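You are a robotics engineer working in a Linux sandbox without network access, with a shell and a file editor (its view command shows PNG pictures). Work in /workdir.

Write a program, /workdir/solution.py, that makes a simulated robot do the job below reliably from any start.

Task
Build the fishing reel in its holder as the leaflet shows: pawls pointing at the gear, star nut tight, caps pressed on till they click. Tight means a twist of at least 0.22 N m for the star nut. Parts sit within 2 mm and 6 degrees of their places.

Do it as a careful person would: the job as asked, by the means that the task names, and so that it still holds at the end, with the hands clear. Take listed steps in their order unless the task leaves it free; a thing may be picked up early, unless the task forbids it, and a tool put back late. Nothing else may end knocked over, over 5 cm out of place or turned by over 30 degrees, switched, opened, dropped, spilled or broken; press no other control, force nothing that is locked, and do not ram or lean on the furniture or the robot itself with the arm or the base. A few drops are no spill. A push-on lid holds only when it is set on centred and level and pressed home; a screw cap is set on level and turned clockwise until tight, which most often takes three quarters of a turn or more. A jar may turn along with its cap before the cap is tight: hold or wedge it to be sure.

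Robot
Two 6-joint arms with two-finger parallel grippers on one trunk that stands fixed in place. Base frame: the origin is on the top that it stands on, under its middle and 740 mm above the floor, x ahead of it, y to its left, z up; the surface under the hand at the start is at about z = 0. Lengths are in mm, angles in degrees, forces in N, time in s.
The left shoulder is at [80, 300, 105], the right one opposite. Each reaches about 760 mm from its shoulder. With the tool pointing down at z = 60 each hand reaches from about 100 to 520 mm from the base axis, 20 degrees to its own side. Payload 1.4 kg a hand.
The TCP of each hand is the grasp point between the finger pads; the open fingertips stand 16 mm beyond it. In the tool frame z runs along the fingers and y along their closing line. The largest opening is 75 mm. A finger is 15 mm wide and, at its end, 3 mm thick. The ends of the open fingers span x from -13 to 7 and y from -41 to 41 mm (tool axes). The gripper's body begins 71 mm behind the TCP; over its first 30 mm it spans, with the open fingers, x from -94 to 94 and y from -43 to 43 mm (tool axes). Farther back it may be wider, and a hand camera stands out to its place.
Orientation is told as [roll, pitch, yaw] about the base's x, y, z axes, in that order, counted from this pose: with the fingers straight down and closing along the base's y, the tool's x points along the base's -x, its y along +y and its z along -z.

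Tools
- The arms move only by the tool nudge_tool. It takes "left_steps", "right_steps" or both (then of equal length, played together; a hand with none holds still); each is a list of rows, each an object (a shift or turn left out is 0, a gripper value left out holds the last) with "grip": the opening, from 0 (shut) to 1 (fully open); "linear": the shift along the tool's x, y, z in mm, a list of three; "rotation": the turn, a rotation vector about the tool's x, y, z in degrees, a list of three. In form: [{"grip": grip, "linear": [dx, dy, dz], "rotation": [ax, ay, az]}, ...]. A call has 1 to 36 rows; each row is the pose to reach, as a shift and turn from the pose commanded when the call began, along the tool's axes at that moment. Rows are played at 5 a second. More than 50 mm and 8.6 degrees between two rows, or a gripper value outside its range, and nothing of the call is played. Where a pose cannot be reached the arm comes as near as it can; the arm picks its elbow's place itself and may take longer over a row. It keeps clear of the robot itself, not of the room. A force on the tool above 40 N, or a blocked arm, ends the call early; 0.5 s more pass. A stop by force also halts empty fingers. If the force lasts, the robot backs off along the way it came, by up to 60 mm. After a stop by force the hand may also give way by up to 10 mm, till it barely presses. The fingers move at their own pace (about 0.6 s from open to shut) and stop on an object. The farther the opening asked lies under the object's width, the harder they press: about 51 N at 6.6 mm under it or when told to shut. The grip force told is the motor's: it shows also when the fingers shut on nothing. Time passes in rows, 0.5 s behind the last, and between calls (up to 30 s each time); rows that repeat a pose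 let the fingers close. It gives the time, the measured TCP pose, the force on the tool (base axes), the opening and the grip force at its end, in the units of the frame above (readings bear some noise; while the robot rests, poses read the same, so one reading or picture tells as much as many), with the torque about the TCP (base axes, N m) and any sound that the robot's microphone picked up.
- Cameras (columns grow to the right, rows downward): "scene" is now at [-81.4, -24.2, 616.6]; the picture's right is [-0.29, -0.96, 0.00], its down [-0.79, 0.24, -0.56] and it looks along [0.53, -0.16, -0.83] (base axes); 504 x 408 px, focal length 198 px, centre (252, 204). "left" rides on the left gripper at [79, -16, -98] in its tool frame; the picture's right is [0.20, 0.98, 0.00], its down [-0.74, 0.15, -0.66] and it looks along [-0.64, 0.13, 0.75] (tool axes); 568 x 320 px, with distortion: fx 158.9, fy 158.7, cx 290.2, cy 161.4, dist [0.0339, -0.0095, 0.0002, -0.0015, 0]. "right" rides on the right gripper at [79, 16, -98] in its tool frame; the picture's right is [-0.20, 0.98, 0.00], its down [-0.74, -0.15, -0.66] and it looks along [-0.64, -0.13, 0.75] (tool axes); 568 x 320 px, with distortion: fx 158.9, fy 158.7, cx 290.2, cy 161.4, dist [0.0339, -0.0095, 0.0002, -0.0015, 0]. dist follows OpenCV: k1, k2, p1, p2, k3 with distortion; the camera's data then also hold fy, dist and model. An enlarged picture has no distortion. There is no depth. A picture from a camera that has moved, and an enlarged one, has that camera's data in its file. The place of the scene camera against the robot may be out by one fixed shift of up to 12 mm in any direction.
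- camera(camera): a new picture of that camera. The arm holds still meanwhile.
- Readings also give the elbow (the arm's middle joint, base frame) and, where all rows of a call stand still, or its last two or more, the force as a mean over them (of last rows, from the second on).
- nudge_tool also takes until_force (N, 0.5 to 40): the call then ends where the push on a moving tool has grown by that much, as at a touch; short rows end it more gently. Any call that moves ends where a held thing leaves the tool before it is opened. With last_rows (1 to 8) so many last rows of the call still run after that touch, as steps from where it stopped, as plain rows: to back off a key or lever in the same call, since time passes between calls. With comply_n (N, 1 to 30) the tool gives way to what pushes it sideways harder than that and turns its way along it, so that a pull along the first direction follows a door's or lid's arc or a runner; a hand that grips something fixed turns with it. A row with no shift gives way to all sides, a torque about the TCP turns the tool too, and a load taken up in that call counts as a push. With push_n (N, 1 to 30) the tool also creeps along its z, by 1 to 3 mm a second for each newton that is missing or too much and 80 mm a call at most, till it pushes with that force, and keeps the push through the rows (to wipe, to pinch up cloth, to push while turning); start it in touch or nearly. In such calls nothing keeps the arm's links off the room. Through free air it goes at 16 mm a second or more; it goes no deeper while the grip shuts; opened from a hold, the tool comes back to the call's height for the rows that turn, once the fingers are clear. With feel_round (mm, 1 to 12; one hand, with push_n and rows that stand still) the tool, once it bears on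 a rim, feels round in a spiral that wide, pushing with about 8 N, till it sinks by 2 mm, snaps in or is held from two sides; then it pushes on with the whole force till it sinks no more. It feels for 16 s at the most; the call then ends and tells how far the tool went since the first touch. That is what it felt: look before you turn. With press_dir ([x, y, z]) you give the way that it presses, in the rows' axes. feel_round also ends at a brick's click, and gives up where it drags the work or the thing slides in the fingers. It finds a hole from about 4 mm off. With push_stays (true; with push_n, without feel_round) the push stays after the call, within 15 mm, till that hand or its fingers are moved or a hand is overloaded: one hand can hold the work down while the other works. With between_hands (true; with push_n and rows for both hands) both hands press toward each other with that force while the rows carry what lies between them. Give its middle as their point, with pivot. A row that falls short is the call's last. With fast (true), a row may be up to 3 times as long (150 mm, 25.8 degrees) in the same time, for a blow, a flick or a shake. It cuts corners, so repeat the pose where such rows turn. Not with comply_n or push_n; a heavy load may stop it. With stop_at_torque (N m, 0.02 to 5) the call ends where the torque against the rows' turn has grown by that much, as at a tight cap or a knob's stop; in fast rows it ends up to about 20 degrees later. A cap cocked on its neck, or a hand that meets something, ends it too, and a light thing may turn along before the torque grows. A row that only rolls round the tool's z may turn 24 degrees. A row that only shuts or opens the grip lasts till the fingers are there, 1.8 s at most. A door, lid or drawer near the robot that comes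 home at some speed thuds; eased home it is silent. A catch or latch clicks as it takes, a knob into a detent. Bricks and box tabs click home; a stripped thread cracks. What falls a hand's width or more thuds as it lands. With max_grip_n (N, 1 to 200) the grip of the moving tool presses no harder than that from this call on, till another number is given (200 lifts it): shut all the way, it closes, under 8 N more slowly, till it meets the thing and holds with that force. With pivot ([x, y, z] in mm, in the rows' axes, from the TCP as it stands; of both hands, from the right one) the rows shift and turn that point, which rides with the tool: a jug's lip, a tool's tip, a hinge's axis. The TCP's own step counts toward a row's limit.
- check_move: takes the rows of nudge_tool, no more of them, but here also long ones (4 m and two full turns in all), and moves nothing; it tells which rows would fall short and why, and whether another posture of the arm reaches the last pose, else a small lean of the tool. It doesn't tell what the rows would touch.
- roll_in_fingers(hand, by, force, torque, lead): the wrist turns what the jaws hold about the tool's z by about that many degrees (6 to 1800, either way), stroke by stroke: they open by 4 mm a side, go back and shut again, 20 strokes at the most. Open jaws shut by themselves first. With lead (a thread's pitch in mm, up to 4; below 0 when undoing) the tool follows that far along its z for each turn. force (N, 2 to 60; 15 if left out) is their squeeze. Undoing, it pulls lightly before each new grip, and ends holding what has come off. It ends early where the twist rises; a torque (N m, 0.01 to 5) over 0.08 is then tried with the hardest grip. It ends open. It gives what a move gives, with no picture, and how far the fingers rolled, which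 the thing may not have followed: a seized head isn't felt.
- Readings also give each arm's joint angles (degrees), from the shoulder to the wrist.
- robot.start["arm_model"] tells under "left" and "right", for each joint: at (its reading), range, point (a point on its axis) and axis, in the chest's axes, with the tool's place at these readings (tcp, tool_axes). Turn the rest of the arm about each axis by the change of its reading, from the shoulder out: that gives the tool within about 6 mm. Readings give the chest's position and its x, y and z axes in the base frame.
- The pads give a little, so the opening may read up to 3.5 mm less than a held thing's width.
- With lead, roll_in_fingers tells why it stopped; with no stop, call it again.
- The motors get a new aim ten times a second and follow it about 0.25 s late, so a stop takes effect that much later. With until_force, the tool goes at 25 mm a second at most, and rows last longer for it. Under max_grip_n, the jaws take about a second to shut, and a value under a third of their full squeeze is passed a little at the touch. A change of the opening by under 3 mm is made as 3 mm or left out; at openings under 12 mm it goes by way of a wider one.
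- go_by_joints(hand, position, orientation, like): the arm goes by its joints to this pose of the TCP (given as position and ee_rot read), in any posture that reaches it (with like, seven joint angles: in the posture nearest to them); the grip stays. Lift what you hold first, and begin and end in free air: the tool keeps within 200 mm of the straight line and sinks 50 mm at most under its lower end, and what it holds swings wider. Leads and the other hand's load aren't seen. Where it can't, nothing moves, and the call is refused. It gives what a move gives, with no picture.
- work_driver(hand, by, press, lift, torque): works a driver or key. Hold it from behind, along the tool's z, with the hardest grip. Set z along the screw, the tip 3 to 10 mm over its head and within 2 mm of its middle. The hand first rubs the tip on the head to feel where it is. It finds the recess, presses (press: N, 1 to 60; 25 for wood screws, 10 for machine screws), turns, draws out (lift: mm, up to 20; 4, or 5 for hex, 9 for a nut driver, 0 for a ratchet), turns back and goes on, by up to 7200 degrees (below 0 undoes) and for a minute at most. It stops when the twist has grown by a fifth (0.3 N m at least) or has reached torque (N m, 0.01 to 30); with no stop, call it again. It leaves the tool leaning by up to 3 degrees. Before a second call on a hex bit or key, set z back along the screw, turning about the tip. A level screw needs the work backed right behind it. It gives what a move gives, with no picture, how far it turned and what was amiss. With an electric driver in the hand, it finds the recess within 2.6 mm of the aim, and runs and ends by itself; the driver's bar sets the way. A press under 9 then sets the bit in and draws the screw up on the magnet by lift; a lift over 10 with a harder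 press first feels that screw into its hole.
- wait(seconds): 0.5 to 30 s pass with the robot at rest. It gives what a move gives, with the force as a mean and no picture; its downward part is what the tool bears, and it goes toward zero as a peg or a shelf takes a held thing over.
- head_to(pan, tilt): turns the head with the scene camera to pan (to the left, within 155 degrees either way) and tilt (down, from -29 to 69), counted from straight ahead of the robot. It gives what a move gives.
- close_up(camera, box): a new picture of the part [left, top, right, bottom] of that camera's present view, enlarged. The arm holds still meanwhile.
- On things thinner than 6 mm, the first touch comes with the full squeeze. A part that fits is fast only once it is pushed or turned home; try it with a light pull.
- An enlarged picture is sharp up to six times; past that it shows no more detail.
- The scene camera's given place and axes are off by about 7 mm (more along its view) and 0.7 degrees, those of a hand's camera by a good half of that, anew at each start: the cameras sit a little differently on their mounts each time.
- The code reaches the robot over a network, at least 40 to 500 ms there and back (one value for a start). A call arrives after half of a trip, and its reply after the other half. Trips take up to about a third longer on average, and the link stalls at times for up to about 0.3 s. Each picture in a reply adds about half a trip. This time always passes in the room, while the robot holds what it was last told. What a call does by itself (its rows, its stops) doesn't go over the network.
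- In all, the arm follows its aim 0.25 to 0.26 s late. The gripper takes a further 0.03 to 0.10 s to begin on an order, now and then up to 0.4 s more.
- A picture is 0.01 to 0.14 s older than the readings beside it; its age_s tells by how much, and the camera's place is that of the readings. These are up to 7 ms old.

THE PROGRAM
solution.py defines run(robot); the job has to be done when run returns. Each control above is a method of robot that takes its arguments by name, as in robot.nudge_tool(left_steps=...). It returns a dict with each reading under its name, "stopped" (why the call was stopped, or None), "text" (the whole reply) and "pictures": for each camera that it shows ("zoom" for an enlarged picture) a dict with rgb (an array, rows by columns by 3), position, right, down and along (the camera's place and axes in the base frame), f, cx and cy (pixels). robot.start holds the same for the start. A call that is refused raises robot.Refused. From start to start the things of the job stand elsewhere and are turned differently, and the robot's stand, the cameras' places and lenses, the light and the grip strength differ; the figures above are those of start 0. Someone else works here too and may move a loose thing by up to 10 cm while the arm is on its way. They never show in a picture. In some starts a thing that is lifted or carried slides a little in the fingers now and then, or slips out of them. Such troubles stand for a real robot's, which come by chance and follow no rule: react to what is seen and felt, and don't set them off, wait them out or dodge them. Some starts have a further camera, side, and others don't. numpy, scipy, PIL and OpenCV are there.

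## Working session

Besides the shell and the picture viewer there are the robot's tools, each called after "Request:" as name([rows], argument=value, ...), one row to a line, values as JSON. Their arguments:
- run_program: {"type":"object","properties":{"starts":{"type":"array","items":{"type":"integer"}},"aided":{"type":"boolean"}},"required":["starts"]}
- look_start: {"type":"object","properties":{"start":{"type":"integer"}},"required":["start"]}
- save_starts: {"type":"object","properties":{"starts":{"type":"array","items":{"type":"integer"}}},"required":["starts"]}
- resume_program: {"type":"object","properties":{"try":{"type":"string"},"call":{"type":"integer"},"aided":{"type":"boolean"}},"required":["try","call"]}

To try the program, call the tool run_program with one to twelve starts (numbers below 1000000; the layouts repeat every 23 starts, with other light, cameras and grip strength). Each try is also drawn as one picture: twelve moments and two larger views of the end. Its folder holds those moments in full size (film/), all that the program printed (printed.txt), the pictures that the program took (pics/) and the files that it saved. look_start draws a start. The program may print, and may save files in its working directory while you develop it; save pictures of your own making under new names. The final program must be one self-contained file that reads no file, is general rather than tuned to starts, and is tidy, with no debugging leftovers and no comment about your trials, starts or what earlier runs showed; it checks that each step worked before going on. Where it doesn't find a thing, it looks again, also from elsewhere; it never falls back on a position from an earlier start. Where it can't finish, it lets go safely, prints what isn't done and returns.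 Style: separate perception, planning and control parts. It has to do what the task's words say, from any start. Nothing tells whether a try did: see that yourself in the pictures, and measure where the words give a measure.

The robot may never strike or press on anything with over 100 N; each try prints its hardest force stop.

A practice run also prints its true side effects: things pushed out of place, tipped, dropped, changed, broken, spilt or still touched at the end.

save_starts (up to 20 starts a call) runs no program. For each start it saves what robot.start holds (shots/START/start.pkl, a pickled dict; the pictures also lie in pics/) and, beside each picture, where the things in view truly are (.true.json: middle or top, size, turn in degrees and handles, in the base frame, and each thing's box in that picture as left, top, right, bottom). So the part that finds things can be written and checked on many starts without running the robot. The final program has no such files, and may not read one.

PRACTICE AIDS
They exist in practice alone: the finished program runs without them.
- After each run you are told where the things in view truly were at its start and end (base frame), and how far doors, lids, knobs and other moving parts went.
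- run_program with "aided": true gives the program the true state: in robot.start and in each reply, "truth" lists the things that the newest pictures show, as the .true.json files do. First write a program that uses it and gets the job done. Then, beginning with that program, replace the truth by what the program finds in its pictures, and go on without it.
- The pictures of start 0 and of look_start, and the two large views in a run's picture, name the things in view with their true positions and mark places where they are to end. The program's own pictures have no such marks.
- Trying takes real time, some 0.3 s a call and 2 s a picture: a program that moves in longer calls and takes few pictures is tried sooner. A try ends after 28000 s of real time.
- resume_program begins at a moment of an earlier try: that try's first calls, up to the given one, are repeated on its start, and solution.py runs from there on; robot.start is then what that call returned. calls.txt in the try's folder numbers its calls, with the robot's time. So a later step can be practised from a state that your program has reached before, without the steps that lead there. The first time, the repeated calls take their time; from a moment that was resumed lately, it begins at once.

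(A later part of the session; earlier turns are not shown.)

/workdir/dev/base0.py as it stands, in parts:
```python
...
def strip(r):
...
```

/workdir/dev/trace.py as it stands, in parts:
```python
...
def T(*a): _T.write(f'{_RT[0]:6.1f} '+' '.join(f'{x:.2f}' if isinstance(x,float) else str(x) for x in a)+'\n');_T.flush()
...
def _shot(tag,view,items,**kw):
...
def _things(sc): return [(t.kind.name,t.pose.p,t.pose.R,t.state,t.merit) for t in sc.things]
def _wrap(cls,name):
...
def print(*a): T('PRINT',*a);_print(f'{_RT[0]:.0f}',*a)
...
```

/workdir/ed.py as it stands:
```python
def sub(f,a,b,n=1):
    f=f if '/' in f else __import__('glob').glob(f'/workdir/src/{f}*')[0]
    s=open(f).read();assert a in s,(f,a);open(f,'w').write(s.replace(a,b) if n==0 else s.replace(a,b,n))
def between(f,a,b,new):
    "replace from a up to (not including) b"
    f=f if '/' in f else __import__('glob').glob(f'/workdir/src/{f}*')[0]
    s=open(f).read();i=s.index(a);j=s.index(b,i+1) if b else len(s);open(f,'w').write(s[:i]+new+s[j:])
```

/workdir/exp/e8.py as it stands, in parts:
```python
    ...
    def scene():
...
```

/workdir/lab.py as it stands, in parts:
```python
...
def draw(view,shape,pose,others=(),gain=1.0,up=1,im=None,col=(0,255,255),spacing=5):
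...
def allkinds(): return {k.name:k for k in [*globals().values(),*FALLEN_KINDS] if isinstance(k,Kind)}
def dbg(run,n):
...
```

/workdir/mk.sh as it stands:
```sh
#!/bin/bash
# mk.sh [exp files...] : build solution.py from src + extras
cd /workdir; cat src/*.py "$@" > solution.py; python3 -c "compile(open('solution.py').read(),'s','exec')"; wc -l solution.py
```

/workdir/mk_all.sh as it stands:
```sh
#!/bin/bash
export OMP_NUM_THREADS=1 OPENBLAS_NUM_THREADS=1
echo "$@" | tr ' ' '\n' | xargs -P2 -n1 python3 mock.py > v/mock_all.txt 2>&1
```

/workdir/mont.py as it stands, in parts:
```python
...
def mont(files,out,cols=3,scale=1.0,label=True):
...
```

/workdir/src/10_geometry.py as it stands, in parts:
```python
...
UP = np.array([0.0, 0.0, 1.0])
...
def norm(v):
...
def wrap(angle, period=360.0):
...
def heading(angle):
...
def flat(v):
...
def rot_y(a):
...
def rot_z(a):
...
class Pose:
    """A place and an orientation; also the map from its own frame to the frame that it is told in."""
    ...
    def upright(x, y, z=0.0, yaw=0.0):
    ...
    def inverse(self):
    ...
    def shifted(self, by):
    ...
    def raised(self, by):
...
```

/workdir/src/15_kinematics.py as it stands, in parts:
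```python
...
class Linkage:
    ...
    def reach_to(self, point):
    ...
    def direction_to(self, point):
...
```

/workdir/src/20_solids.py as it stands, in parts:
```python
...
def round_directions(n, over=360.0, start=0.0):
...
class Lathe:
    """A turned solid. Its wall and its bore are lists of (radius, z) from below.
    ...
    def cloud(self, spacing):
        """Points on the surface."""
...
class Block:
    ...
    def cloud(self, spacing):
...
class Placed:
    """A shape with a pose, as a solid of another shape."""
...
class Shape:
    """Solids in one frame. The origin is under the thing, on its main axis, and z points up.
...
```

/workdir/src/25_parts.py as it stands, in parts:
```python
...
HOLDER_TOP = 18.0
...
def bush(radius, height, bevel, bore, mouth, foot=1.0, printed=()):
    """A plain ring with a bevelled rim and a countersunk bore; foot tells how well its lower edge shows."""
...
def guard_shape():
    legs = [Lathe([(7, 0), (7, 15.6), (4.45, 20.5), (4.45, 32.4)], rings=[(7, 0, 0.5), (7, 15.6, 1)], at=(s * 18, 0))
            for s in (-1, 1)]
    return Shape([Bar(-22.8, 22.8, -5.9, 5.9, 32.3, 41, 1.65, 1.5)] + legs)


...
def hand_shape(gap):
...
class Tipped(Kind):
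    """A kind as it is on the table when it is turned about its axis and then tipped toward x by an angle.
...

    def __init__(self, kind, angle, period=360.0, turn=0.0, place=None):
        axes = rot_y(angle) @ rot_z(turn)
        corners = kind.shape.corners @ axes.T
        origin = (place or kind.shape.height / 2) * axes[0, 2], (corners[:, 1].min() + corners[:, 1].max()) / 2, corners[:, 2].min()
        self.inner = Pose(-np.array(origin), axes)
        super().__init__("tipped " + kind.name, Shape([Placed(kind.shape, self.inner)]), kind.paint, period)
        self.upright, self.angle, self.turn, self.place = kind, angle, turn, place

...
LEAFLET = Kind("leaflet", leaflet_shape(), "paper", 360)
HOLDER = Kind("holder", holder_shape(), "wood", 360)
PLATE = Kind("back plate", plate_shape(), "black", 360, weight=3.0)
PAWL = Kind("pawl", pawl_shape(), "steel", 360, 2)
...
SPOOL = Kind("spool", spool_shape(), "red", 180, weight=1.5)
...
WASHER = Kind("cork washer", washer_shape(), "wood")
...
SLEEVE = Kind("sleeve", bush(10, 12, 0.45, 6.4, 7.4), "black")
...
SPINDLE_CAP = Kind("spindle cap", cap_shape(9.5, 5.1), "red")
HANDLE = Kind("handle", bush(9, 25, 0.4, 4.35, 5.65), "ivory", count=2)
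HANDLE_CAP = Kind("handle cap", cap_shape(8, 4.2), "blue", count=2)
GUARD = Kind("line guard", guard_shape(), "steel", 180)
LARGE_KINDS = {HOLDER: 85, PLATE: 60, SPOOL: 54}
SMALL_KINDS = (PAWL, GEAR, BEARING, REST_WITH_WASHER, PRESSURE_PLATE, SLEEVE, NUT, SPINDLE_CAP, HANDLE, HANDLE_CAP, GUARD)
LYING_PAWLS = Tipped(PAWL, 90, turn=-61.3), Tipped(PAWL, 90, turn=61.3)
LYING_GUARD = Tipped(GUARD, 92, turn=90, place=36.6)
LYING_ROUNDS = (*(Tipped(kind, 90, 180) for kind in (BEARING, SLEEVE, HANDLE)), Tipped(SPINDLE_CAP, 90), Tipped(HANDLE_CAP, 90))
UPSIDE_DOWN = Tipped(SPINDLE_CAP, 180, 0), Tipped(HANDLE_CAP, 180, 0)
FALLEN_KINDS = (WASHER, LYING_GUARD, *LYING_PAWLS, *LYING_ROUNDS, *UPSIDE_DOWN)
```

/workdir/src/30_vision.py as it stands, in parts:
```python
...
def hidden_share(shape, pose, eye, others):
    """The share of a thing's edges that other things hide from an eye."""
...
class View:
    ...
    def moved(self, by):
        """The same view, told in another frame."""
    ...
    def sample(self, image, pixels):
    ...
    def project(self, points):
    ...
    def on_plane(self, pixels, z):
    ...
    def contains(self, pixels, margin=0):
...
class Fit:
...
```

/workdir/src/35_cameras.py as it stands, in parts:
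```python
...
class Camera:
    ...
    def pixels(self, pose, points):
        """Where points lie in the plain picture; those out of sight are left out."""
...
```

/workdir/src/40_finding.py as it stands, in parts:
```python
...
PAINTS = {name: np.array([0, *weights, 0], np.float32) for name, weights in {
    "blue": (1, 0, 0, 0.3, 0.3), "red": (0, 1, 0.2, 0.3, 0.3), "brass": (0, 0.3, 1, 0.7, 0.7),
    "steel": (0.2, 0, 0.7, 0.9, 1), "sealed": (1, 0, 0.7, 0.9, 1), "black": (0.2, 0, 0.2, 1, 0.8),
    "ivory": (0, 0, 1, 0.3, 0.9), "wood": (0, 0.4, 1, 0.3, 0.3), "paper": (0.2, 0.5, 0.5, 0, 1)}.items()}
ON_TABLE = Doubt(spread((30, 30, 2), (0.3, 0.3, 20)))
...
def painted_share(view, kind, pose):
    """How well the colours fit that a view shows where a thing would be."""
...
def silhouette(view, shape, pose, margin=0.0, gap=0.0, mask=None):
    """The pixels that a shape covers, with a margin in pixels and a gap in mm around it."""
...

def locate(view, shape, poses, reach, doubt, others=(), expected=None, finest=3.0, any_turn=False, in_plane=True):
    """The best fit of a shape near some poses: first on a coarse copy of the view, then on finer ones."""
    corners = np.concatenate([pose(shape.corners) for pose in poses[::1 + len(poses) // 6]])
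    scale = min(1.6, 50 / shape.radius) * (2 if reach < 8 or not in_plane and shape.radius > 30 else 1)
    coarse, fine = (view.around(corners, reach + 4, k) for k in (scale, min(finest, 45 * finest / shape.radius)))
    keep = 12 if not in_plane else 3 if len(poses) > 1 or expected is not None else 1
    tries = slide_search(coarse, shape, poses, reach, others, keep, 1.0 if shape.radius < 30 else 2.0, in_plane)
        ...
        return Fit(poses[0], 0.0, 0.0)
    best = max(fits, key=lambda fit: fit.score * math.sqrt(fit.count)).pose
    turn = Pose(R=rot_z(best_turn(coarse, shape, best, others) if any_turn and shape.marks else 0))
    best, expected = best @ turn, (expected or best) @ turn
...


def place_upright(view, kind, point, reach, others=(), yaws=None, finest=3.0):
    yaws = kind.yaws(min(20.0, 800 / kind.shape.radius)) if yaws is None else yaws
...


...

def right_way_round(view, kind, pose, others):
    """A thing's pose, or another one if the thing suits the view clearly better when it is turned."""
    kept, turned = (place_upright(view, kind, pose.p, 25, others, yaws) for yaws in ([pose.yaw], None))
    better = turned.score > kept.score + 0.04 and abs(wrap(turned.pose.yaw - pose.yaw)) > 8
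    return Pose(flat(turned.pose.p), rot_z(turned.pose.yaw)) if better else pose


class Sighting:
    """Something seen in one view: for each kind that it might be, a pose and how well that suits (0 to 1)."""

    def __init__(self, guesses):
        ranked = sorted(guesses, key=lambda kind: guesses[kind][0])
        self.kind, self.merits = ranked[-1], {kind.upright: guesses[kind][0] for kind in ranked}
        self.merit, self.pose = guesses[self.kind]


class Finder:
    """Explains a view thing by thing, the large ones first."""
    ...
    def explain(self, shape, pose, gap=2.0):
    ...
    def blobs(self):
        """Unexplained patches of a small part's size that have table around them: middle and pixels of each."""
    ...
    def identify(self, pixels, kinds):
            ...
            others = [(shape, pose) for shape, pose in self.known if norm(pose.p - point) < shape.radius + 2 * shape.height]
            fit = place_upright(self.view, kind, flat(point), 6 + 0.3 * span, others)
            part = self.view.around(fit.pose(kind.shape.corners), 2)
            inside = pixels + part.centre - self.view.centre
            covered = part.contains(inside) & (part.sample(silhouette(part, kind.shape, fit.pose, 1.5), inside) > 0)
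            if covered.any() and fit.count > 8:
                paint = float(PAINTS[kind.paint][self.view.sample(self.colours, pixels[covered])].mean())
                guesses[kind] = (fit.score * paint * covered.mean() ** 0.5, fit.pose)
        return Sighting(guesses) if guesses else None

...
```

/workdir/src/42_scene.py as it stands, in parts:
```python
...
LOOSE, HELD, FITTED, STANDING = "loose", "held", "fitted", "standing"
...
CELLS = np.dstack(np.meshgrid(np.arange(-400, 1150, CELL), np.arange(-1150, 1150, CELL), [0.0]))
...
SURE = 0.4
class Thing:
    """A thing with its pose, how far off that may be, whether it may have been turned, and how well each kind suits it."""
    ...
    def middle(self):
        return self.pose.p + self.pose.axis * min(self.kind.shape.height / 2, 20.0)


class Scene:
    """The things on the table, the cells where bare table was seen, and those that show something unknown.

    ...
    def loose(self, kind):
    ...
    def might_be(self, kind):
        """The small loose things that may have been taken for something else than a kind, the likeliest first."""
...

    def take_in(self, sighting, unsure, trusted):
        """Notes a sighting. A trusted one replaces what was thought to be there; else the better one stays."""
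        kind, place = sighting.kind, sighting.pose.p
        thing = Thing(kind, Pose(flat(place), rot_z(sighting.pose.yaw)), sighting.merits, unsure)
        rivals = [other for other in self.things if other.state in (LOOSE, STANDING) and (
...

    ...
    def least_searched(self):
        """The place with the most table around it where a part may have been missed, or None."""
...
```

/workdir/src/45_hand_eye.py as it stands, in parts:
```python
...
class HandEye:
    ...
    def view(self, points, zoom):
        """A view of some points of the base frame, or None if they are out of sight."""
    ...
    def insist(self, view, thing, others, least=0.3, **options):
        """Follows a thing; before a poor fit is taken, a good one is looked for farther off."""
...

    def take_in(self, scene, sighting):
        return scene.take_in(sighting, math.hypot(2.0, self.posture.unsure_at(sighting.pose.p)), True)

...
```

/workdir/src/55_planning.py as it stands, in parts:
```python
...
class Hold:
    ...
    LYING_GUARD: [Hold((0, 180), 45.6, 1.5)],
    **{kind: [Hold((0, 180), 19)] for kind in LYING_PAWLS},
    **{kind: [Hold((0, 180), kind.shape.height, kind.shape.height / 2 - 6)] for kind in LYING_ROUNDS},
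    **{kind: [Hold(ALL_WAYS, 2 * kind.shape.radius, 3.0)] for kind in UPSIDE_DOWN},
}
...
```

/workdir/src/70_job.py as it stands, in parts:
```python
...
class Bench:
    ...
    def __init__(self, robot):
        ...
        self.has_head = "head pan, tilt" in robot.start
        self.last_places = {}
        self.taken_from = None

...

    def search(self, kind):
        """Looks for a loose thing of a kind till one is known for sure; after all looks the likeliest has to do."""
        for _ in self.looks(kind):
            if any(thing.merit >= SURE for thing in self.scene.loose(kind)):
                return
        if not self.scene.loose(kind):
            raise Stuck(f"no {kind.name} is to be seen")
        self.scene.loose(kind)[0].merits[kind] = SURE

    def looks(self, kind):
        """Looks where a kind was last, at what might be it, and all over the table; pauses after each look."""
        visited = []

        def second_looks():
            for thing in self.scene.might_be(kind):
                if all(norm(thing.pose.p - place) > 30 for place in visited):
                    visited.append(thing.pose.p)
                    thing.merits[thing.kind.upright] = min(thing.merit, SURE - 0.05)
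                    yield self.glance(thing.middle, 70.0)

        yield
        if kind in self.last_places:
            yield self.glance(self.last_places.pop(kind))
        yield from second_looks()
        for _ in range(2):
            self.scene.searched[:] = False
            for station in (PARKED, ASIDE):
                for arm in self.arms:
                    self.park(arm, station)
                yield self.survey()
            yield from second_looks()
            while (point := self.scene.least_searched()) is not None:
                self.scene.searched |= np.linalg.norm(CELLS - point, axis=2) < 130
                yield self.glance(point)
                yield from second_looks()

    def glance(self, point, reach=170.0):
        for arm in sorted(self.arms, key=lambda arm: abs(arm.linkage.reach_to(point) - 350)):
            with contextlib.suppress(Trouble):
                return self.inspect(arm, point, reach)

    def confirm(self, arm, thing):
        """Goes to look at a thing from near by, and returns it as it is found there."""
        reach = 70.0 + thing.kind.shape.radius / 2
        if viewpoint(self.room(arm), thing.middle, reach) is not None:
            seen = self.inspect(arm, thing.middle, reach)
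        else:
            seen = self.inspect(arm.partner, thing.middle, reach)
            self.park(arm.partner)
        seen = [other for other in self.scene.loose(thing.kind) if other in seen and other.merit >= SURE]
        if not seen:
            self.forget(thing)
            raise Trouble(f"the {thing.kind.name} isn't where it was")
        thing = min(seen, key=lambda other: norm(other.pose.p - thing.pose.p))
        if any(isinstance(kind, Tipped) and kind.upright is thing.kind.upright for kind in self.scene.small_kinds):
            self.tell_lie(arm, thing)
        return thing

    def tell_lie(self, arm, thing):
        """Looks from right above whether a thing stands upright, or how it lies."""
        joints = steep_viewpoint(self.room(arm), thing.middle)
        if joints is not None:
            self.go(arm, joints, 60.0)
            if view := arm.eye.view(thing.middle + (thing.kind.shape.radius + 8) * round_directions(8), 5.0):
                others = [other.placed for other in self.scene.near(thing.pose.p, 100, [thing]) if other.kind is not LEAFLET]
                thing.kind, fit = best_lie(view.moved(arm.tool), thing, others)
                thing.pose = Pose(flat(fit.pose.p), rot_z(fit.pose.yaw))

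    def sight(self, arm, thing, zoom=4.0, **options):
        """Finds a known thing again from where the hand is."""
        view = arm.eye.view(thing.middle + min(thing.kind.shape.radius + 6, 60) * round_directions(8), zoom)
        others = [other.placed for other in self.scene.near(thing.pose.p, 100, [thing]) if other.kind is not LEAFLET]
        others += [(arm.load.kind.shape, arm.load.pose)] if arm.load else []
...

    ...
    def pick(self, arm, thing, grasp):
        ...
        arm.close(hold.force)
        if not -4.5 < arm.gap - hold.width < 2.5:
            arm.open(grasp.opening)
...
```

```bash
cd /workdir && python3 - <<'E'
from ed import *
sub('25','''    legs = [Lathe([(7, 0), (7, 15.6), (4.45, 20.5), (4.45, 32.4)], rings=[(7, 0, 0.5), (7, 15.6, 1)], at=(s * 18, 0))
            for s in (-1, 1)]
''','''    legs = [Lathe([(7, 0), (7, 15.6), (4.45, 20.5), (4.45, 32.4)], [(4.8, 0), (3.7, 1.1), (3.7, 15)],
                  [(7, 0, 0.5), (7, 15.6, 1), (3.7, 1.1, 1.5)], (s * 18, 0)) for s in (-1, 1)]
''')
sub('25','''LYING_GUARD = Tipped(GUARD, 92, turn=90, place=36.6)
''','''LYING_GUARD, UPENDED_GUARD = Tipped(GUARD, 92, turn=90, place=36.6), Tipped(GUARD, 180, 180, turn=90, place=8.0)
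''')
sub('25','FALLEN_KINDS = (WASHER, LYING_GUARD, *LYING_PAWLS, *LYING_ROUNDS, *UPSIDE_DOWN)','''FALLEN_KINDS = (WASHER, LYING_GUARD, UPENDED_GUARD, *LYING_PAWLS, *LYING_ROUNDS, *UPENDED_CAPS)
SHELVES = {HOLDER: HOLDER_TOP, PLATE: 5.5, SPOOL: 23.65}


def lies_of(kind):
    """All the ways that a part may stand or lie."""
    return [kind.upright] + [other for other in FALLEN_KINDS if other.upright is kind.upright is not other]''')
sub('25','UPSIDE_DOWN =','UPENDED_CAPS =')
sub('55','for kind in UPSIDE_DOWN','for kind in UPENDED_CAPS')
sub('55','''    **{kind: [Hold((0, 180), 19)] for kind in LYING_PAWLS},''','''    UPENDED_GUARD: [Hold((0, 180), 50, 28, None)],
    **{kind: [Hold((0, 180), 16.5)] for kind in LYING_PAWLS},''')
sub('40','''def locate(view, shape, poses, reach, doubt, others=(), expected=None, finest=3.0, any_turn=False, in_plane=True):
    """The best fit of a shape near some poses: first on a coarse copy of the view, then on finer ones."""
''','''def covered(view, shape, pose, patch):
    """Which pixels of a patch a shape covers."""
    part = view.around(pose(shape.corners), 2)
    inside = patch + part.centre - view.centre
    return part.contains(inside) & (part.sample(silhouette(part, shape, pose, 1.5), inside) > 0)


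def locate(view, shape, poses, reach, doubt, others=(), expected=None, finest=3.0, any_turn=False, in_plane=True, patch=None):
    """The best fit of a shape near some poses, or over a patch: first on a coarse copy of the view, then on finer ones."""
    def rank(fit):
        return fit.score * math.sqrt(fit.count) * (1.0 if patch is None else covered(view, shape, fit.pose, patch).mean() ** 2)

''')
sub('40',"keep = 12 if not in_plane else 3 if","keep = 12 if patch is not None or not in_plane else 3 if")
sub('40',"    best = max(fits, key=lambda fit: fit.score * math.sqrt(fit.count)).pose\n","    best = max(fits, key=rank).pose\n")
between('40','def place_upright','class Sighting','''def place_upright(view, kind, point, reach, others=(), yaws=None, **options):
    yaws = kind.yaws(min(20.0, 800 / kind.shape.radius)) if yaws is None else yaws
    poses = [Pose(point, rot_z(yaw)) for yaw in yaws]
    return locate(view, kind.shape, poses, reach, ON_TABLE, others, any_turn=True, **options)


def best_lie(view, thing, others):
    """Of all the ways that a part may stand or lie, the kind and the fit that a close view bears out best."""
    finder = Finder(view)
    for other in others:
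        finder.explain(*other)
    patches = [patch for _, patch in finder.blobs() if covered(view, *thing.placed, patch).any()]
    patch = np.concatenate(patches) if patches else None

    def rank(kind, fit):
        return fit.score * fit.count ** 0.25 * (1.0 if patch is None else covered(view, kind.shape, fit.pose, patch).mean())

    fits = [(kind, place_upright(view, kind, thing.pose.p, 5 + kind.shape.radius / 2, others, yaws, finest=6.0, patch=patch))
            for kind in lies_of(thing.kind) for yaws in np.array_split(kind.yaws(15), max(1, kind.period // 60))]
    return max(fits, key=lambda found: rank(*found))


def find_on_top(view, kind, shelf, others):
    """Looks for a part on top of a large thing, given as its kind and pose; returns the best sighting or None."""
    shape, pose = shelf[0].shape, shelf[1]

    def rests(lie, place):
        points = place(lie.shape.cloud)
        return (shape.distances(pose.inverse()(place.p[None] - UP)).min() < 3
                and all(other.distances(where.inverse()(points[points[:, 2] > place.p[2] + 2])).min() > -2 for other, where in others))

    spots = pose([(x, y, SHELVES[shelf[0]]) for x, y in itertools.product(range(-75, 90, 30), repeat=2)])
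    spots = spots[(shape.distances(pose.inverse()(spots)) < 15) & view.contains(view.project(spots))]
    fits = [(lie, spot[2], place_upright(view, lie, spot, 22, others)) for lie in lies_of(kind) for spot in spots]
    found = [Sighting({lie: (fit.score * painted_share(view, lie, fit.pose), fit.pose)}, height) for lie, height, fit in fits
             if fit.score > 0.3 and fit.count > 25 and rests(lie, fit.pose.raised(height - fit.pose.p[2]))
             and hidden_share(lie.shape, fit.pose, view.pose.p, others) < 0.5]
    return max(found, key=lambda sighting: sighting.merit, default=None)


''')
sub('40','''    """Something seen in one view: for each kind that it might be, a pose and how well that suits (0 to 1)."""

    def __init__(self, guesses):
        ranked = sorted(guesses, key=lambda kind: guesses[kind][0])
''','''    """Something seen on a surface at some height: for each kind that it might be, how well that suits (0 to 1) and a pose."""

    def __init__(self, guesses, height=0.0):
        ranked, self.height = sorted(guesses, key=lambda kind: guesses[kind][0]), height
''')
sub('40','''            fit = place_upright(self.view, kind, flat(point), 6 + 0.3 * span, others)
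            part = self.view.around(fit.pose(kind.shape.corners), 2)
            inside = pixels + part.centre - self.view.centre
            covered = part.contains(inside) & (part.sample(silhouette(part, kind.shape, fit.pose, 1.5), inside) > 0)
            if covered.any() and fit.count > 8:
                paint = float(PAINTS[kind.paint][self.view.sample(self.colours, pixels[covered])].mean())
                guesses[kind] = (fit.score * paint * covered.mean() ** 0.5, fit.pose)
''','''            if kind is kind.upright:
                fit = place_upright(self.view, kind, flat(point), 6 + 0.3 * span, others)
            else:
                fit = place_upright(self.view, kind, flat(point), 6 + 0.5 * span, others, patch=pixels)
            inside = covered(self.view, kind.shape, fit.pose, pixels)
            if inside.any() and fit.count > 8:
                paint = float(PAINTS[kind.paint][self.view.sample(self.colours, pixels[inside])].mean())
                guesses[kind] = (fit.score * paint * inside.mean() ** 0.5, fit.pose)
''')
sub('42','Pose(flat(place), rot_z(sighting.pose.yaw))','Pose(flat(place) + sighting.height * UP, rot_z(sighting.pose.yaw))')
E
grep -n "def hidden_share" -A10 src/*.py | cut -d- -f3- ; ./mk.sh; head -5 lab.py; time python3 t100.py
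```

```text
src/30_vision.py:9:def hidden_share(shape, pose, eye, others):
    """The share of a thing's edges that other things hide from an eye."""
    points = pose(shape.edges(pose.inverse()(eye), 6.0)[0])
    hidden = np.zeros(len(points), bool)
    for other, place in others:
        hidden |= other.hides(place.inverse()(points), place.inverse()(eye))
    return float(hidden.mean())


class View:
    """A picture without distortion, with its camera. The camera's pose may be told in any frame.
3117 solution.py
import glob,pickle,sys,time,json,os
for _f in sorted(glob.glob('/workdir/src/*.py')):
    if _f.split('/')[-1][:2]<os.environ.get('UPTO','99'): exec(compile(open(_f).read(),_f,'exec'))
from mont import mont
np.set_printoptions(precision=2,suppress=True,linewidth=160)
17#78 92 1 ['0.15', '0.14', '0.37', '0.17']
17#75 92 1 ['0.39', '0.11', '0.61', '0.23']
21#96 92 1 ['0.15', '0.11', '0.59', '0.16']
21#93 92 1 ['0.20', '0.18', '0.48', '0.19']
4#87 92 1 ['0.29', '0.10', '0.56', '0.15']
4#86 92 1 ['0.28', '0.16', '0.53', '0.17']
7#99 0 0 []
7#95 0 0 []
1#80 92 0 []
1#84 92 1 ['0.22', '0.15', '0.37', '0.28']
1#88 92 1 ['0.21', '0.17', '0.37', '0.21']
1#93 92 1 ['0.19', '0.15', '0.28', '0.23']
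1#104 92 1 ['0.22', '0.16', '0.45', '0.20']
1#105 92 1 ['0.20', '0.15', '0.43', '0.23']
1#106 92 1 ['0.17', '0.11', '0.47', '0.21']
3#27 180 2 ['0.27', '0.40', '0.00', '0.61']
3#31 180 2 ['0.00', '0.39', '0.00', '0.00']
10#62 92 1 ['0.09', '0.04', '0.39', '0.25']
8#29 0 0 []
8#33 0 1 ['0.62', '0.11', '0.39', '0.27']
8#34 0 1 ['0.52', '0.11', '0.23', '0.35']
real	0m13.082s
user	0m12.796s
sys	0m0.289s
```

```bash
cd /workdir && python3 - <<'E'
from ed import *
sub('40',"6 + 0.5 * span, others, patch=pixels)","6 + 0.5 * span, others, kind.yaws(250 / kind.shape.radius), patch=pixels)")
sub('40',"np.array_split(kind.yaws(15), max","np.array_split(kind.yaws(min(15, 250 / kind.shape.radius)), max")
E
time python3 t100.py
```

```text
17#78 92 1 ['0.15', '0.14', '0.31', '0.16']
17#75 92 1 ['0.39', '0.11', '0.61', '0.25']
21#96 92 1 ['0.15', '0.11', '0.40', '0.15']
21#93 92 1 ['0.20', '0.18', '0.59', '0.18']
4#87 92 1 ['0.29', '0.10', '0.56', '0.15']
4#86 92 1 ['0.28', '0.16', '0.53', '0.17']
7#99 0 0 []
7#95 0 0 []
1#80 92 0 []
1#84 92 1 ['0.22', '0.15', '0.29', '0.21']
1#88 92 1 ['0.21', '0.17', '0.45', '0.24']
1#93 92 1 ['0.19', '0.15', '0.33', '0.23']
1#104 92 1 ['0.22', '0.16', '0.45', '0.23']
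1#105 92 1 ['0.20', '0.15', '0.43', '0.22']
1#106 92 1 ['0.17', '0.11', '0.40', '0.21']
3#27 180 2 ['0.27', '0.40', '0.00', '0.61']
3#31 180 2 ['0.00', '0.39', '0.00', '0.00']
10#62 92 1 ['0.09', '0.04', '0.39', '0.25']
8#29 0 0 []
8#33 0 1 ['0.62', '0.11', '0.39', '0.27']
8#34 0 1 ['0.52', '0.11', '0.23', '0.35']
real	0m15.147s
user	0m15.079s
sys	0m0.200s
```

```bash
cd /workdir && cp snap*/ctx14a/src/40_finding.py /tmp/40_old.py 2>/dev/null || ls -d snap* ; python3 - <<'E'
from ed import *
between('40','def locate(','    corners = np.concatenate([pose(shape.corners) for pose in poses','''def locate(view, shape, poses, reach, doubt, others=(), expected=None, finest=3.0, any_turn=False, in_plane=True):
    """The best fit of a shape near some poses: first on a coarse copy of the view, then on finer ones."""
''')
sub('40',"keep = 12 if patch is not None or not in_plane else 3 if","keep = 12 if not in_plane else 3 if")
sub('40',"    best = max(fits, key=rank).pose\n","    best = max(fits, key=lambda fit: fit.score * math.sqrt(fit.count)).pose\n")
between('40','def place_upright','def find_on_top','''def place_upright(view, kind, point, reach, others=(), yaws=None):
    yaws = kind.yaws(min(20.0, 800 / kind.shape.radius)) if yaws is None else yaws
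    return locate(view, kind.shape, [Pose(point, rot_z(yaw)) for yaw in yaws], reach, ON_TABLE, others, any_turn=True)


def place_over(view, kind, patch, point, others, finest=3.0):
    """Fits a kind near a point so that it covers a patch of pixels: how well that is borne out, and the fit."""
    shape, poses = kind.shape, []
    for yaw in kind.yaws(10):
        pose = Pose(point, rot_z(yaw))
        middle = pose(shape.cloud.mean(0))
        poses.append(pose.shifted(view.on_plane(patch.mean(0), middle[2]) - middle))
    poses.sort(key=lambda pose: -covered(view, shape, pose, patch).mean())
    searches = [([pose], 5) for pose in poses[:12]] + [(poses, 5 + shape.radius)]
    fits = [locate(view, shape, *search, ON_TABLE, others, finest=finest) for search in searches]
    ranks = [fit.score * fit.count ** 0.25 * covered(view, shape, fit.pose, patch).mean() for fit in fits]
    return max(ranks), fits[np.argmax(ranks)]


def best_lie(view, thing, others):
    """Of all the ways that a part may stand or lie, the kind and the fit that a close view bears out best."""
    finder = Finder(view)
    near = silhouette(view, *thing.placed, gap=6.0) > 0
    patch = np.argwhere(near & (PAINTS[thing.kind.paint][finder.colours] > 0.6))[:, ::-1]
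    if len(patch) < 12:
        return thing.kind, Fit(thing.pose, 0.0, 0.0)
    fits = {kind: place_over(view, kind, patch, thing.pose.p, others, 6.0) for kind in lies_of(thing.kind)}
    kind = max(fits, key=lambda kind: fits[kind][0])
    return kind, fits[kind][1]


''')
sub('40',"fit = place_upright(self.view, kind, flat(point), 6 + 0.5 * span, others, kind.yaws(250 / kind.shape.radius), patch=pixels)","fit = place_over(self.view, kind, pixels, flat(point), others)[1]")
sub('40','class Sighting:','''def right_way_round(view, kind, pose, others):
    """A thing's pose, or another one if the thing suits the view clearly better when it is turned."""
    kept, turned = (place_upright(view, kind, pose.p, 25, others, yaws) for yaws in ([pose.yaw], None))
    better = turned.score > kept.score + 0.04 and abs(wrap(turned.pose.yaw - pose.yaw)) > 8
    return Pose(flat(turned.pose.p), rot_z(turned.pose.yaw)) if better else pose


class Sighting:''')
E
cat > t101.py <<'E'
from lab import *
K=allkinds();ims=[]
for k in FALLEN_KINDS[1:]: K[f'tipped {k.upright.name} {k.angle}'+'b'*(k.turn<0)]=k
for f in sorted(glob.glob(f'runs/{sys.argv[1]}*/trace.txt')):
    run=f.split('/')[1]
    for l in open(f):
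        if ' LIE #' in l:
            n=int(l.split()[2][1:]);e,v=dbg(run,n)
            kind=K[e['was'][0]];yaw=[Pose(p,R).yaw for nm,p,R,*_ in e['others'] if norm(p-e['was'][1])<.01]
            t=Thing(kind,Pose(e['was'][1],rot_z(yaw[0] if yaw else 0)));v.blockers=[(hand_shape(60),Pose(*b)) for b in e['bl']]
            O=[(K[nm].shape,Pose(p,R)) for nm,p,R,*_ in e['others'] if .01<norm(p-t.pose.p)<130 and nm!='leaflet']
            t0=time.time();k,fit=best_lie(v,t,O);print(run[9:],n,l.split('->')[1].split('[')[0].strip(),'|',k.upright.name,getattr(k,'angle',0),round(fit.score,2),int(fit.pose.yaw),round(time.time()-t0,1))
            if k.upright in(PAWL,GUARD):
                p=v.around([fit.pose.p+8*UP],48 if k.upright is GUARD else 18);up=200/max(p.size);ims.append(draw(p,k.shape,fit.pose,up=up,spacing=5/up,gain=1.2))
mont(ims,'v/a.png',6)
E
python3 t100.py | tr '\n' ';'; echo; python3 t101.py 037
```

```text
snap.sh
snaps
17#78 92 1 ['0.15', '0.14', '0.31', '0.20'];17#75 92 1 ['0.39', '0.11', '0.61', '0.23'];21#96 92 1 ['0.15', '0.11', '0.58', '0.16'];21#93 92 1 ['0.20', '0.18', '0.59', '0.19'];4#87 92 1 ['0.29', '0.10', '0.56', '0.15'];4#86 92 1 ['0.28', '0.16', '0.53', '0.17'];7#99 0 0 [];7#95 0 0 [];1#80 92 0 [];1#84 92 1 ['0.22', '0.15', '0.29', '0.27'];1#88 92 1 ['0.21', '0.17', '0.45', '0.20'];1#93 92 1 ['0.19', '0.15', '0.53', '0.26'];1#104 92 1 ['0.22', '0.16', '0.45', '0.18'];1#105 92 1 ['0.20', '0.15', '0.30', '0.23'];1#106 92 1 ['0.17', '0.11', '0.57', '0.18'];3#27 180 2 ['0.27', '0.40', '0.00', '0.61'];3#31 180 2 ['0.00', '0.39', '0.00', '0.00'];10#62 92 1 ['0.09', '0.04', '0.51', '0.20'];8#29 0 0 [];8#33 0 1 ['0.62', '0.11', '0.39', '0.23'];8#34 0 1 ['0.52', '0.11', '0.22', '0.36'];
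1 37 tipped handle 90 0.80 | handle 90 0.8 115 0.6
1 50 tipped handle 90 0.10 | handle 0 0.0 0 0.0
1 67 handle 0.76 | handle 0 0.76 0 0.6
1 106 tipped line guard 92 0.60 | line guard 92 0.59 118 3.2
1 124 line guard 0.59 | line guard 0 0.58 121 3.0
10 28 handle cap 0.73 | handle cap 0 0.74 0 0.4
10 49 line guard 0.53 | line guard 0 0.53 88 2.5
10 62 tipped line guard 92 0.63 | line guard 92 0.63 -138 3.6
10 76 line guard 0.60 | line guard 0 0.6 46 3.4
10 105 sleeve 0.68 | sleeve 0 0.67 0 0.7
11 31 line guard 0.60 | line guard 0 0.59 70 3.5
11 51 tipped handle 90 0.78 | handle 90 0.78 26 0.6
11 66 handle 0.73 | handle 0 0.73 -2 0.6
11 90 tipped pawl 90b 0.41 | pawl 90 0.36 36 1.4
11 96 tipped pawl 90 0.33 | pawl 90 0.32 36 1.4
11 102 tipped pawl 90b 0.56 | pawl 90 0.31 38 1.4
11 115 tipped pawl 90b 0.28 | pawl 90 0.29 38 1.4
11 121 tipped pawl 90 0.38 | pawl 90 0.34 -39 1.5
12 36 handle cap 0.87 | handle cap 0 0.88 0 0.6
3 193 tipped spindle cap 180 0.70 | spindle cap 180 0.7 0 0.6
3 207 tipped spindle cap 90 0.79 | spindle cap 90 0.79 153 0.7
3 221 spindle cap 0.87 | spindle cap 0 0.87 0 0.6
4 292 sleeve 0.72 | sleeve 0 0.71 0 0.7
6 165 tipped spindle cap 180 0.72 | spindle cap 180 0.72 0 0.6
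6 181 tipped spindle cap 90 0.61 | spindle cap 90 0.61 148 0.5
6 198 spindle cap 0.80 | spindle cap 0 0.8 0 0.6
6 219 bearing 0.78 | bearing 0 0.78 0 0.6
8 34 line guard 0.56 | line guard 0 0.56 154 2.9
8 63 tipped handle cap 90 0.80 | handle cap 90 0.8 -66 0.5
8 79 handle cap 0.80 | handle cap 0 0.8 0 0.6
8 109 bearing 0.52 | bearing 0 0.52 0 0.7
```

View /workdir/v/a.png

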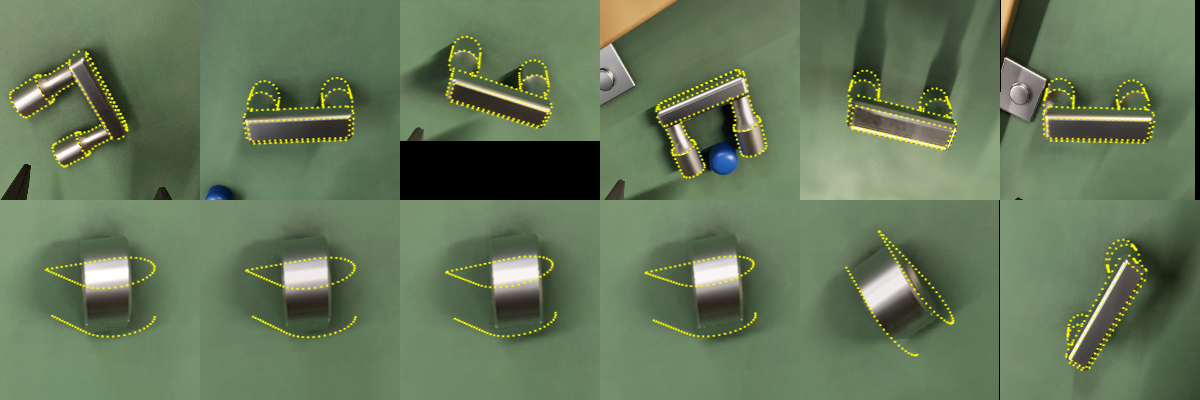

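```bash
cd /workdir && python3 - <<'E'
from ed import *
sub('25','''    def __init__(self, kind, angle, period=360.0, turn=0.0, place=None):
        axes = rot_y(angle) @ rot_z(turn)
        corners = kind.shape.corners @ axes.T
        origin = (place or kind.shape.height / 2)''','''    def __init__(self, kind, angle, period=360.0, turn=0.0, place=None, shape=None):
        shape, axes = shape or kind.shape, rot_y(angle) @ rot_z(turn)
        corners = shape.corners @ axes.T
        origin = (place or shape.height / 2)''')
sub('25','Shape([Placed(kind.shape, self.inner)])','Shape([Placed(shape, self.inner)])')
sub('25','LYING_PAWLS = Tipped(PAWL, 90, turn=-61.3), Tipped(PAWL, 90, turn=61.3)','LYING_PAWL = Tipped(PAWL, 90, 180, turn=180, shape=bush(7.4, 9, 0.3, 3.27, 3.83))')
sub('25','*LYING_PAWLS','LYING_PAWL')
sub('55','    **{kind: [Hold((0, 180), 16.5)] for kind in LYING_PAWLS},','    LYING_PAWL: [Hold((0, 180), 16.5)],')
sub('70','if not -4.5 < arm.gap - hold.width < 2.5:','if not -4.5 < arm.gap - hold.width < 0.8:')
between('70','    def search(self, kind):','    def glance(','''    def search(self, kind):
        """Looks for a loose thing of a kind till one is known for sure; after all looks the likeliest has to do."""
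        for _ in self.looks(kind):
            if any(thing.merit >= SURE for thing in self.scene.loose(kind)):
                return
        self.vain_searches.append(kind)
        if not self.scene.loose(kind) or self.vain_searches.count(kind) > 2:
            raise Stuck(f"no {kind.name} is to be seen")
        self.scene.loose(kind)[0].merits[kind] = SURE

    def looks(self, kind):
        """Looks where a kind was last, at what might be it, and all over the table; pauses after each look."""
        visited = []

        def second_looks():
            for thing in self.scene.might_be(kind):
                if all(norm(thing.pose.p - place) > 30 for place in visited):
                    visited.append(thing.pose.p)
                    thing.doubt()
                    yield self.glance(thing.middle, 70.0)

        if kind in self.last_places:
            self.glance(self.last_places.pop(kind))
        yield
        yield from second_looks()
        for _ in range(2):
            self.scene.searched[:] = False
            for station in (PARKED, ASIDE):
                for arm in self.arms:
                    with contextlib.suppress(Trouble):
                        self.park(arm, station)
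                yield self.survey()
            yield from second_looks()
            if kind in self.scene.lost and kind not in LARGE_KINDS:
                yield from self.looks_on_top(kind)
            while (point := self.scene.least_searched()) is not None:
                self.scene.searched |= np.linalg.norm(CELLS - point, axis=2) < 130
                yield self.glance(point)
                yield from second_looks()

    def looks_on_top(self, kind):
        """Looks from two sides whether a part has fallen onto one of the large things."""
        bases = [thing for thing in self.scene.things if thing.kind in SHELVES and thing.state != FITTED]
        for base, side in itertools.product(bases, (-45, 45)):
            arm = min(self.arms, key=lambda arm: arm.linkage.reach_to(base.pose.p))
            point = base.pose.p + side * heading(arm.linkage.direction_to(base.pose.p) + 90) + 60 * UP
            joints = steep_viewpoint(self.room(arm), point)
            if joints is not None:
                self.go(arm, joints, FULL_OPENING)
                yield arm.eye.look_on_top(self.scene, base, kind)

''')
between('70','    def confirm(self','    def sight(self','''    def confirm(self, arm, thing):
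        """Goes to look at a thing from near by, and returns it as it is found there."""
        reach = 70.0 + thing.kind.shape.radius / 2
        looker = arm if viewpoint(self.room(arm), thing.middle, reach) is not None else arm.partner
        try:
            seen = self.inspect(looker, thing.middle, reach)
        except Trouble:
            thing.merits[thing.kind.upright] *= 0.9
            raise
        if looker is not arm:
            self.park(looker)
        seen = [other for other in self.scene.loose(thing.kind) if other in seen and other.merit >= SURE]
        if not seen:
            self.forget(thing)
            raise Trouble(f"the {thing.kind.name} isn't where it was")
        thing = min(seen, key=lambda other: norm(other.pose.p - thing.pose.p))
        if thing.kind.upright in self.scene.lost and len(lies_of(thing.kind)) > 1:
            self.tell_lie(arm, thing)
        return thing

    def tell_lie(self, arm, thing):
        """Looks from right above whether a thing stands upright, or how it lies."""
        joints = steep_viewpoint(self.room(arm), thing.middle)
        if joints is not None:
            self.go(arm, joints, 60.0)
            if view := arm.eye.view(thing.middle + (thing.kind.shape.radius + 8) * round_directions(8), 5.0):
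                kind, fit = best_lie(view.moved(arm.tool), thing, self.scene.neighbours(thing))
                if fit.score > 0.25:
                    thing.kind, thing.pose = kind, Pose(flat(fit.pose.p) + thing.pose.p[2] * UP, rot_z(fit.pose.yaw))

''')
sub('70','''        others = [other.placed for other in self.scene.near(thing.pose.p, 100, [thing]) if other.kind is not LEAFLET]
        others += [(arm.load.kind.shape, arm.load.pose)] if arm.load else []
''','''        others = self.scene.neighbours(thing) + ([arm.load.placed] if arm.load else [])
''')
sub('70','''        self.last_places = {}
''','''        self.last_places, self.vain_searches = {}, []
''')
sub('42','''    def take_in(self, sighting, unsure, trusted):''','''    def neighbours(self, thing):
        """The shapes, with their poses, that may hide a part of a thing."""
        return [other.placed for other in self.near(thing.pose.p, 100, [thing]) if other.kind is not LEAFLET]

    def take_in(self, sighting, unsure, trusted):''')
sub('42','''        return self.pose.p + self.pose.axis * min(self.kind.shape.height / 2, 20.0)
''','''        return self.pose.p + self.pose.axis * min(self.kind.shape.height / 2, 20.0)

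    def doubt(self):
        self.merits[self.kind.upright] = min(self.merit, SURE - 0.05)
''')
sub('45','''    def take_in(self, scene, sighting):''','''    def look_on_top(self, scene, base, kind):
        """Notes a part of a kind that lies on a large thing, or on what is built on that."""
        view = self.view(base.middle + 95 * round_directions(12), 3.0)
        pile = [base] + [thing for thing in scene.near(base.pose.p, 90) if thing.state == FITTED]
        if view and self.insist(view, base, [thing.placed for thing in pile[1:]], 0.25, play=base.unsure):
            world, others = view.moved(self.posture.tool), [thing.placed for thing in pile]
            found = [find_on_top(world, kind, thing, others) for thing in pile if thing.kind in SHELVES]
            best = max(filter(None, found), key=lambda sighting: sighting.merit, default=None)
            if best and best.merit >= SURE:
                self.take_in(scene, best)

    def take_in(self, scene, sighting):''')
between('40','def find_on_top','def right_way_round','''def find_on_top(view, kind, shelf, others):
    """Looks for a part on top of a large thing, clear of some others; returns the best sighting or None."""
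    height = shelf.pose.p[2] + SHELVES[shelf.kind]

    def off_shelf(points):
        return shelf.kind.shape.distances(shelf.pose.inverse()(points))

    def rests(shape, pose):
        points = pose(shape.cloud[shape.cloud[:, 2] > 2])
        sunk = any(inside(other, place.inverse()(points)).mean() > 0.1 for other, place in others)
        return off_shelf(pose.p[None])[0] < 1 and not sunk and hidden_share(shape, pose, view.pose.p, others) < 0.5

    spots = shelf.pose([(x, y, SHELVES[shelf.kind]) for x, y in itertools.product(range(-75, 90, 30), repeat=2)])
    spots = spots[(off_shelf(spots) < 15) & view.contains(view.project(spots))]
    fits = [(lie, place_upright(view, lie, spot, 22, others)) for lie in lies_of(kind) for spot in spots]
    found = [Sighting({lie: (fit.score * painted_share(view, lie, fit.pose), fit.pose)}, height) for lie, fit in fits
             if fit.score > 0.3 and fit.count > 25 and rests(lie.shape, fit.pose.raised(height - fit.pose.p[2]))]
    return max(found, key=lambda sighting: sighting.merit, default=None)


''')
sub('40','''        sunk = any(inside(other, place.inverse()(points)).mean() > 0.1 for other, place in others)
        return off_shelf(pose.p[None])[0] < 1 and not sunk and hidden_share(shape, pose, view.pose.p, others) < 0.5
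''','''        return (off_shelf(pose.p[None])[0] < 1 and hidden_share(shape, pose.raised(0.5), pose.p + 2000 * UP, others) < 0.15
                and hidden_share(shape, pose.raised(0.5), view.pose.p, others) < 0.5
                and all(norm(place.p - pose.p) > 5 for _, place in others))
''')
sub('40','''        points = pose(shape.cloud[shape.cloud[:, 2] > 2])
''','')
E
sed -i "s/^for k in FALLEN_KINDS\[1:\]: K.*/&\nK['tipped pawl 90b']=LYING_PAWL/" t101.py; python3 t101.py 037_start11 | grep pawl
cat > t102.py <<'E'
from lab import *
K=allkinds();ims=[]
for run,t0,t1,kind,c in (('037_start4',128,1000,SPINDLE_CAP,(343,119)),('037_start4',1040,2000,HANDLE,(397,127)),('037_start6',140,900,HANDLE_CAP,(228,95)),('037_start12',262,700,WASHER,(393,152)),('037_start6',140,900,HANDLE,None),('037_start6',140,900,WASHER,None),('037_start6',140,900,PAWL,None),('037_start6',140,900,SLEEVE,None),('037_start6',140,900,GUARD,None)):
    L=[l for l in open(f'runs/{run}/trace.txt') if ' round #' in l and "'holder" in l and t0<float(l.split()[0])<t1][:2 if c else 1]
    for l in L:
        n=int(l.split()[2][1:]);e,v=dbg(run,n);tool=Pose(*e['tool']);w=v.moved(tool)
        h=[tool@Pose(p,R) for nm,p,R in e['items'] if nm=='holder'][0];H=Thing(HOLDER,h);t=time.time();s=find_on_top(w,kind,H,[H.placed])
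        print(run,n,kind.name,c,s and (getattr(s.kind,'angle',0),round(s.merit,2),s.pose.p),round(time.time()-t,1))
E
python3 t102.py
```

```text
11 90 tipped pawl 90b 0.41 | pawl 90 0.58 124 0.8
11 96 tipped pawl 90 0.33 | pawl 90 0.56 125 0.8
11 102 tipped pawl 90b 0.56 | pawl 90 0.56 126 0.8
11 115 tipped pawl 90b 0.28 | pawl 90 0.52 128 0.8
11 121 tipped pawl 90 0.38 | pawl 90 0.27 31 0.8
037_start4 31 spindle cap (343, 119) (180, 0.33, array([343.63, 116.83,  16.75])) 3.7
037_start4 64 spindle cap (343, 119) (90, 0.09, array([340.12, 249.81,  16.04])) 1.3
037_start4 150 handle (397, 127) (90, 0.65, array([397.08, 125.15,  17.63])) 3.2
037_start4 158 handle (397, 127) (90, 0.74, array([396.6 , 125.83,  17.84])) 1.0
037_start6 32 handle cap (228, 95) (0, 0.59, array([231.05,  89.79,  16.8 ])) 3.9
037_start6 85 handle cap (228, 95) (90, 0.0, array([356.79, 131.34,  16.09])) 1.0
037_start12 58 cork washer (393, 152) (0, 0.53, array([404.  , 143.55,  14.23])) 1.0
037_start12 65 cork washer (393, 152) None 0.3
037_start6 32 handle None (90, 0.51, array([262.33, 185.56,  16.89])) 2.7
037_start6 32 cork washer None None 0.9
037_start6 32 pawl None (90, 0.46, array([360.97, 193.59,  19.46])) 4.1
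037_start6 32 sleeve None (90, 0.18, array([228.66,  97.37,  20.72])) 2.9
037_start6 32 line guard None (92, 0.49, array([343.93,  50.67,  16.94])) 14.0
```

```bash
cd /workdir && python3 - <<'E'
from ed import *
sub('70','''            if kind in self.scene.lost and kind not in LARGE_KINDS:
                yield from self.looks_on_top(kind)
''','')
sub('70','''                yield from second_looks()

    def looks_on_top(self, kind):''','''                yield from second_looks()
            if kind in self.scene.lost and kind not in LARGE_KINDS:
                yield self.look_on_top(kind)

    def look_on_top(self, kind):''')
sub('70',"                yield arm.eye.look_on_top(self.scene, base, kind)","                arm.eye.look_on_top(self.scene, base, kind)")
E
cat > exp/inject.py <<'E'
_RNG=[];_DONE=set()
@_wrap(Builder,'insert')
def _(old,b,arm,seat):
    R=b.robot
    if not _RNG: _RNG.append(np.random.default_rng(int(abs(R.start['left_position'][0])*10)+int(abs(R.start['right_position'][2])*10)))
    rng=_RNG[0];first=seat not in _DONE;_DONE.add(seat)
    if not first or rng.random()>(.33 if len(lies_of(seat.kind))>1 else .2): return old(b,arm,seat)
    k=int(rng.integers(3,8));of=arm.follow;on=R.nudge_tool
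    def fo(path,*a,**kw):
        kk=min(k,len(path)-2)
        def nt(**kw):
            rows=kw[arm.side+'_steps'];rows[min(kk,len(rows)-1)]['grip']=min(1,(arm.grasp.hold.width+8)/75);return on(**kw)
        R.nudge_tool=nt
        try: of(path[:kk+2])
        finally: del R.nudge_tool
        T('DROP',seat.kind.name,arm.load.pose.p);raise Slip('DROP '+seat.kind.name)
    arm.follow=fo
    try: return old(b,arm,seat)
    finally: del arm.follow
@_wrap(HandEye,'look_on_top')
def _(old,s,sc,base,kind):
    V=[];ov=s.view;s.view=lambda *a:(V.append(ov(*a)),V[-1])[1]
    try: old(s,sc,base,kind)
    finally: del s.view
    t=s.posture.tool;r=sc.loose(kind);n=V[0] and _shot('top',V[0],[(x.kind,t.inverse()@x.pose) for x in r],gap=s.posture.gap,tool=(t.p,t.R),things=_things(sc));T('TOP',n,base.kind.name,[f'{x.kind.name} {x.merit:.2f} {x.pose.p}' for x in r])
E
grep -n "def \|class " mock.py | head -40; (./mk_all.sh 7 13 >/dev/null 2>&1; cat v/mock_all.txt | cut -c1-200); ./mk.sh dev/trace.py exp/inject.py
```

```text
6:def log(*a): LOG.append(' '.join(str(x) for x in a))
7:def world(s,seed):
33:def follow(s,path,opening=None,free=False,push=0.,**k):
45:def slide(s,tool,*a,**k):
51:def _gap(s,q):
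54:def _mr(s,q,o): ST['ask']=ST.get('ask',0)+1;return _gap(s,q)>0
56:def _open(s,g): s.posture.gap=g
58:def _close(s,f): s.posture.gap=ST['w']
61:def _press(s,tool,f,beyond=3.):
66:def swing(s,tool,about,angle,push=0.,**k):
74:def sight_seat(s,arm,seat):
78:def lr(s,sc,p,r):
83:def seated(s,kind,place,rise,others): return Fit(place,1.,100)
86:def pick(s,arm,t,g):
90:def sd(s,arm,p,*a): log(' set_down',p.p[:2].round(),arm.load.kind.name);ST['sd'].append(arm.load.kind.name[:5]);return osd(s,arm,p,*a)
93:def ins(s,arm,seat):
101:def gn(s,arm,*a): ST['w']=38;ST['grips']+=1;return og(s,arm,*a)
104:def ps(room,t,*a):
13 OK holder r [319, 549] grips 11 down pawl sleev handl hi []  cpu 47
7 OK holder r [324, 551] grips 11 down back  pawl gear hi []  cpu 61
3341 solution.py
```

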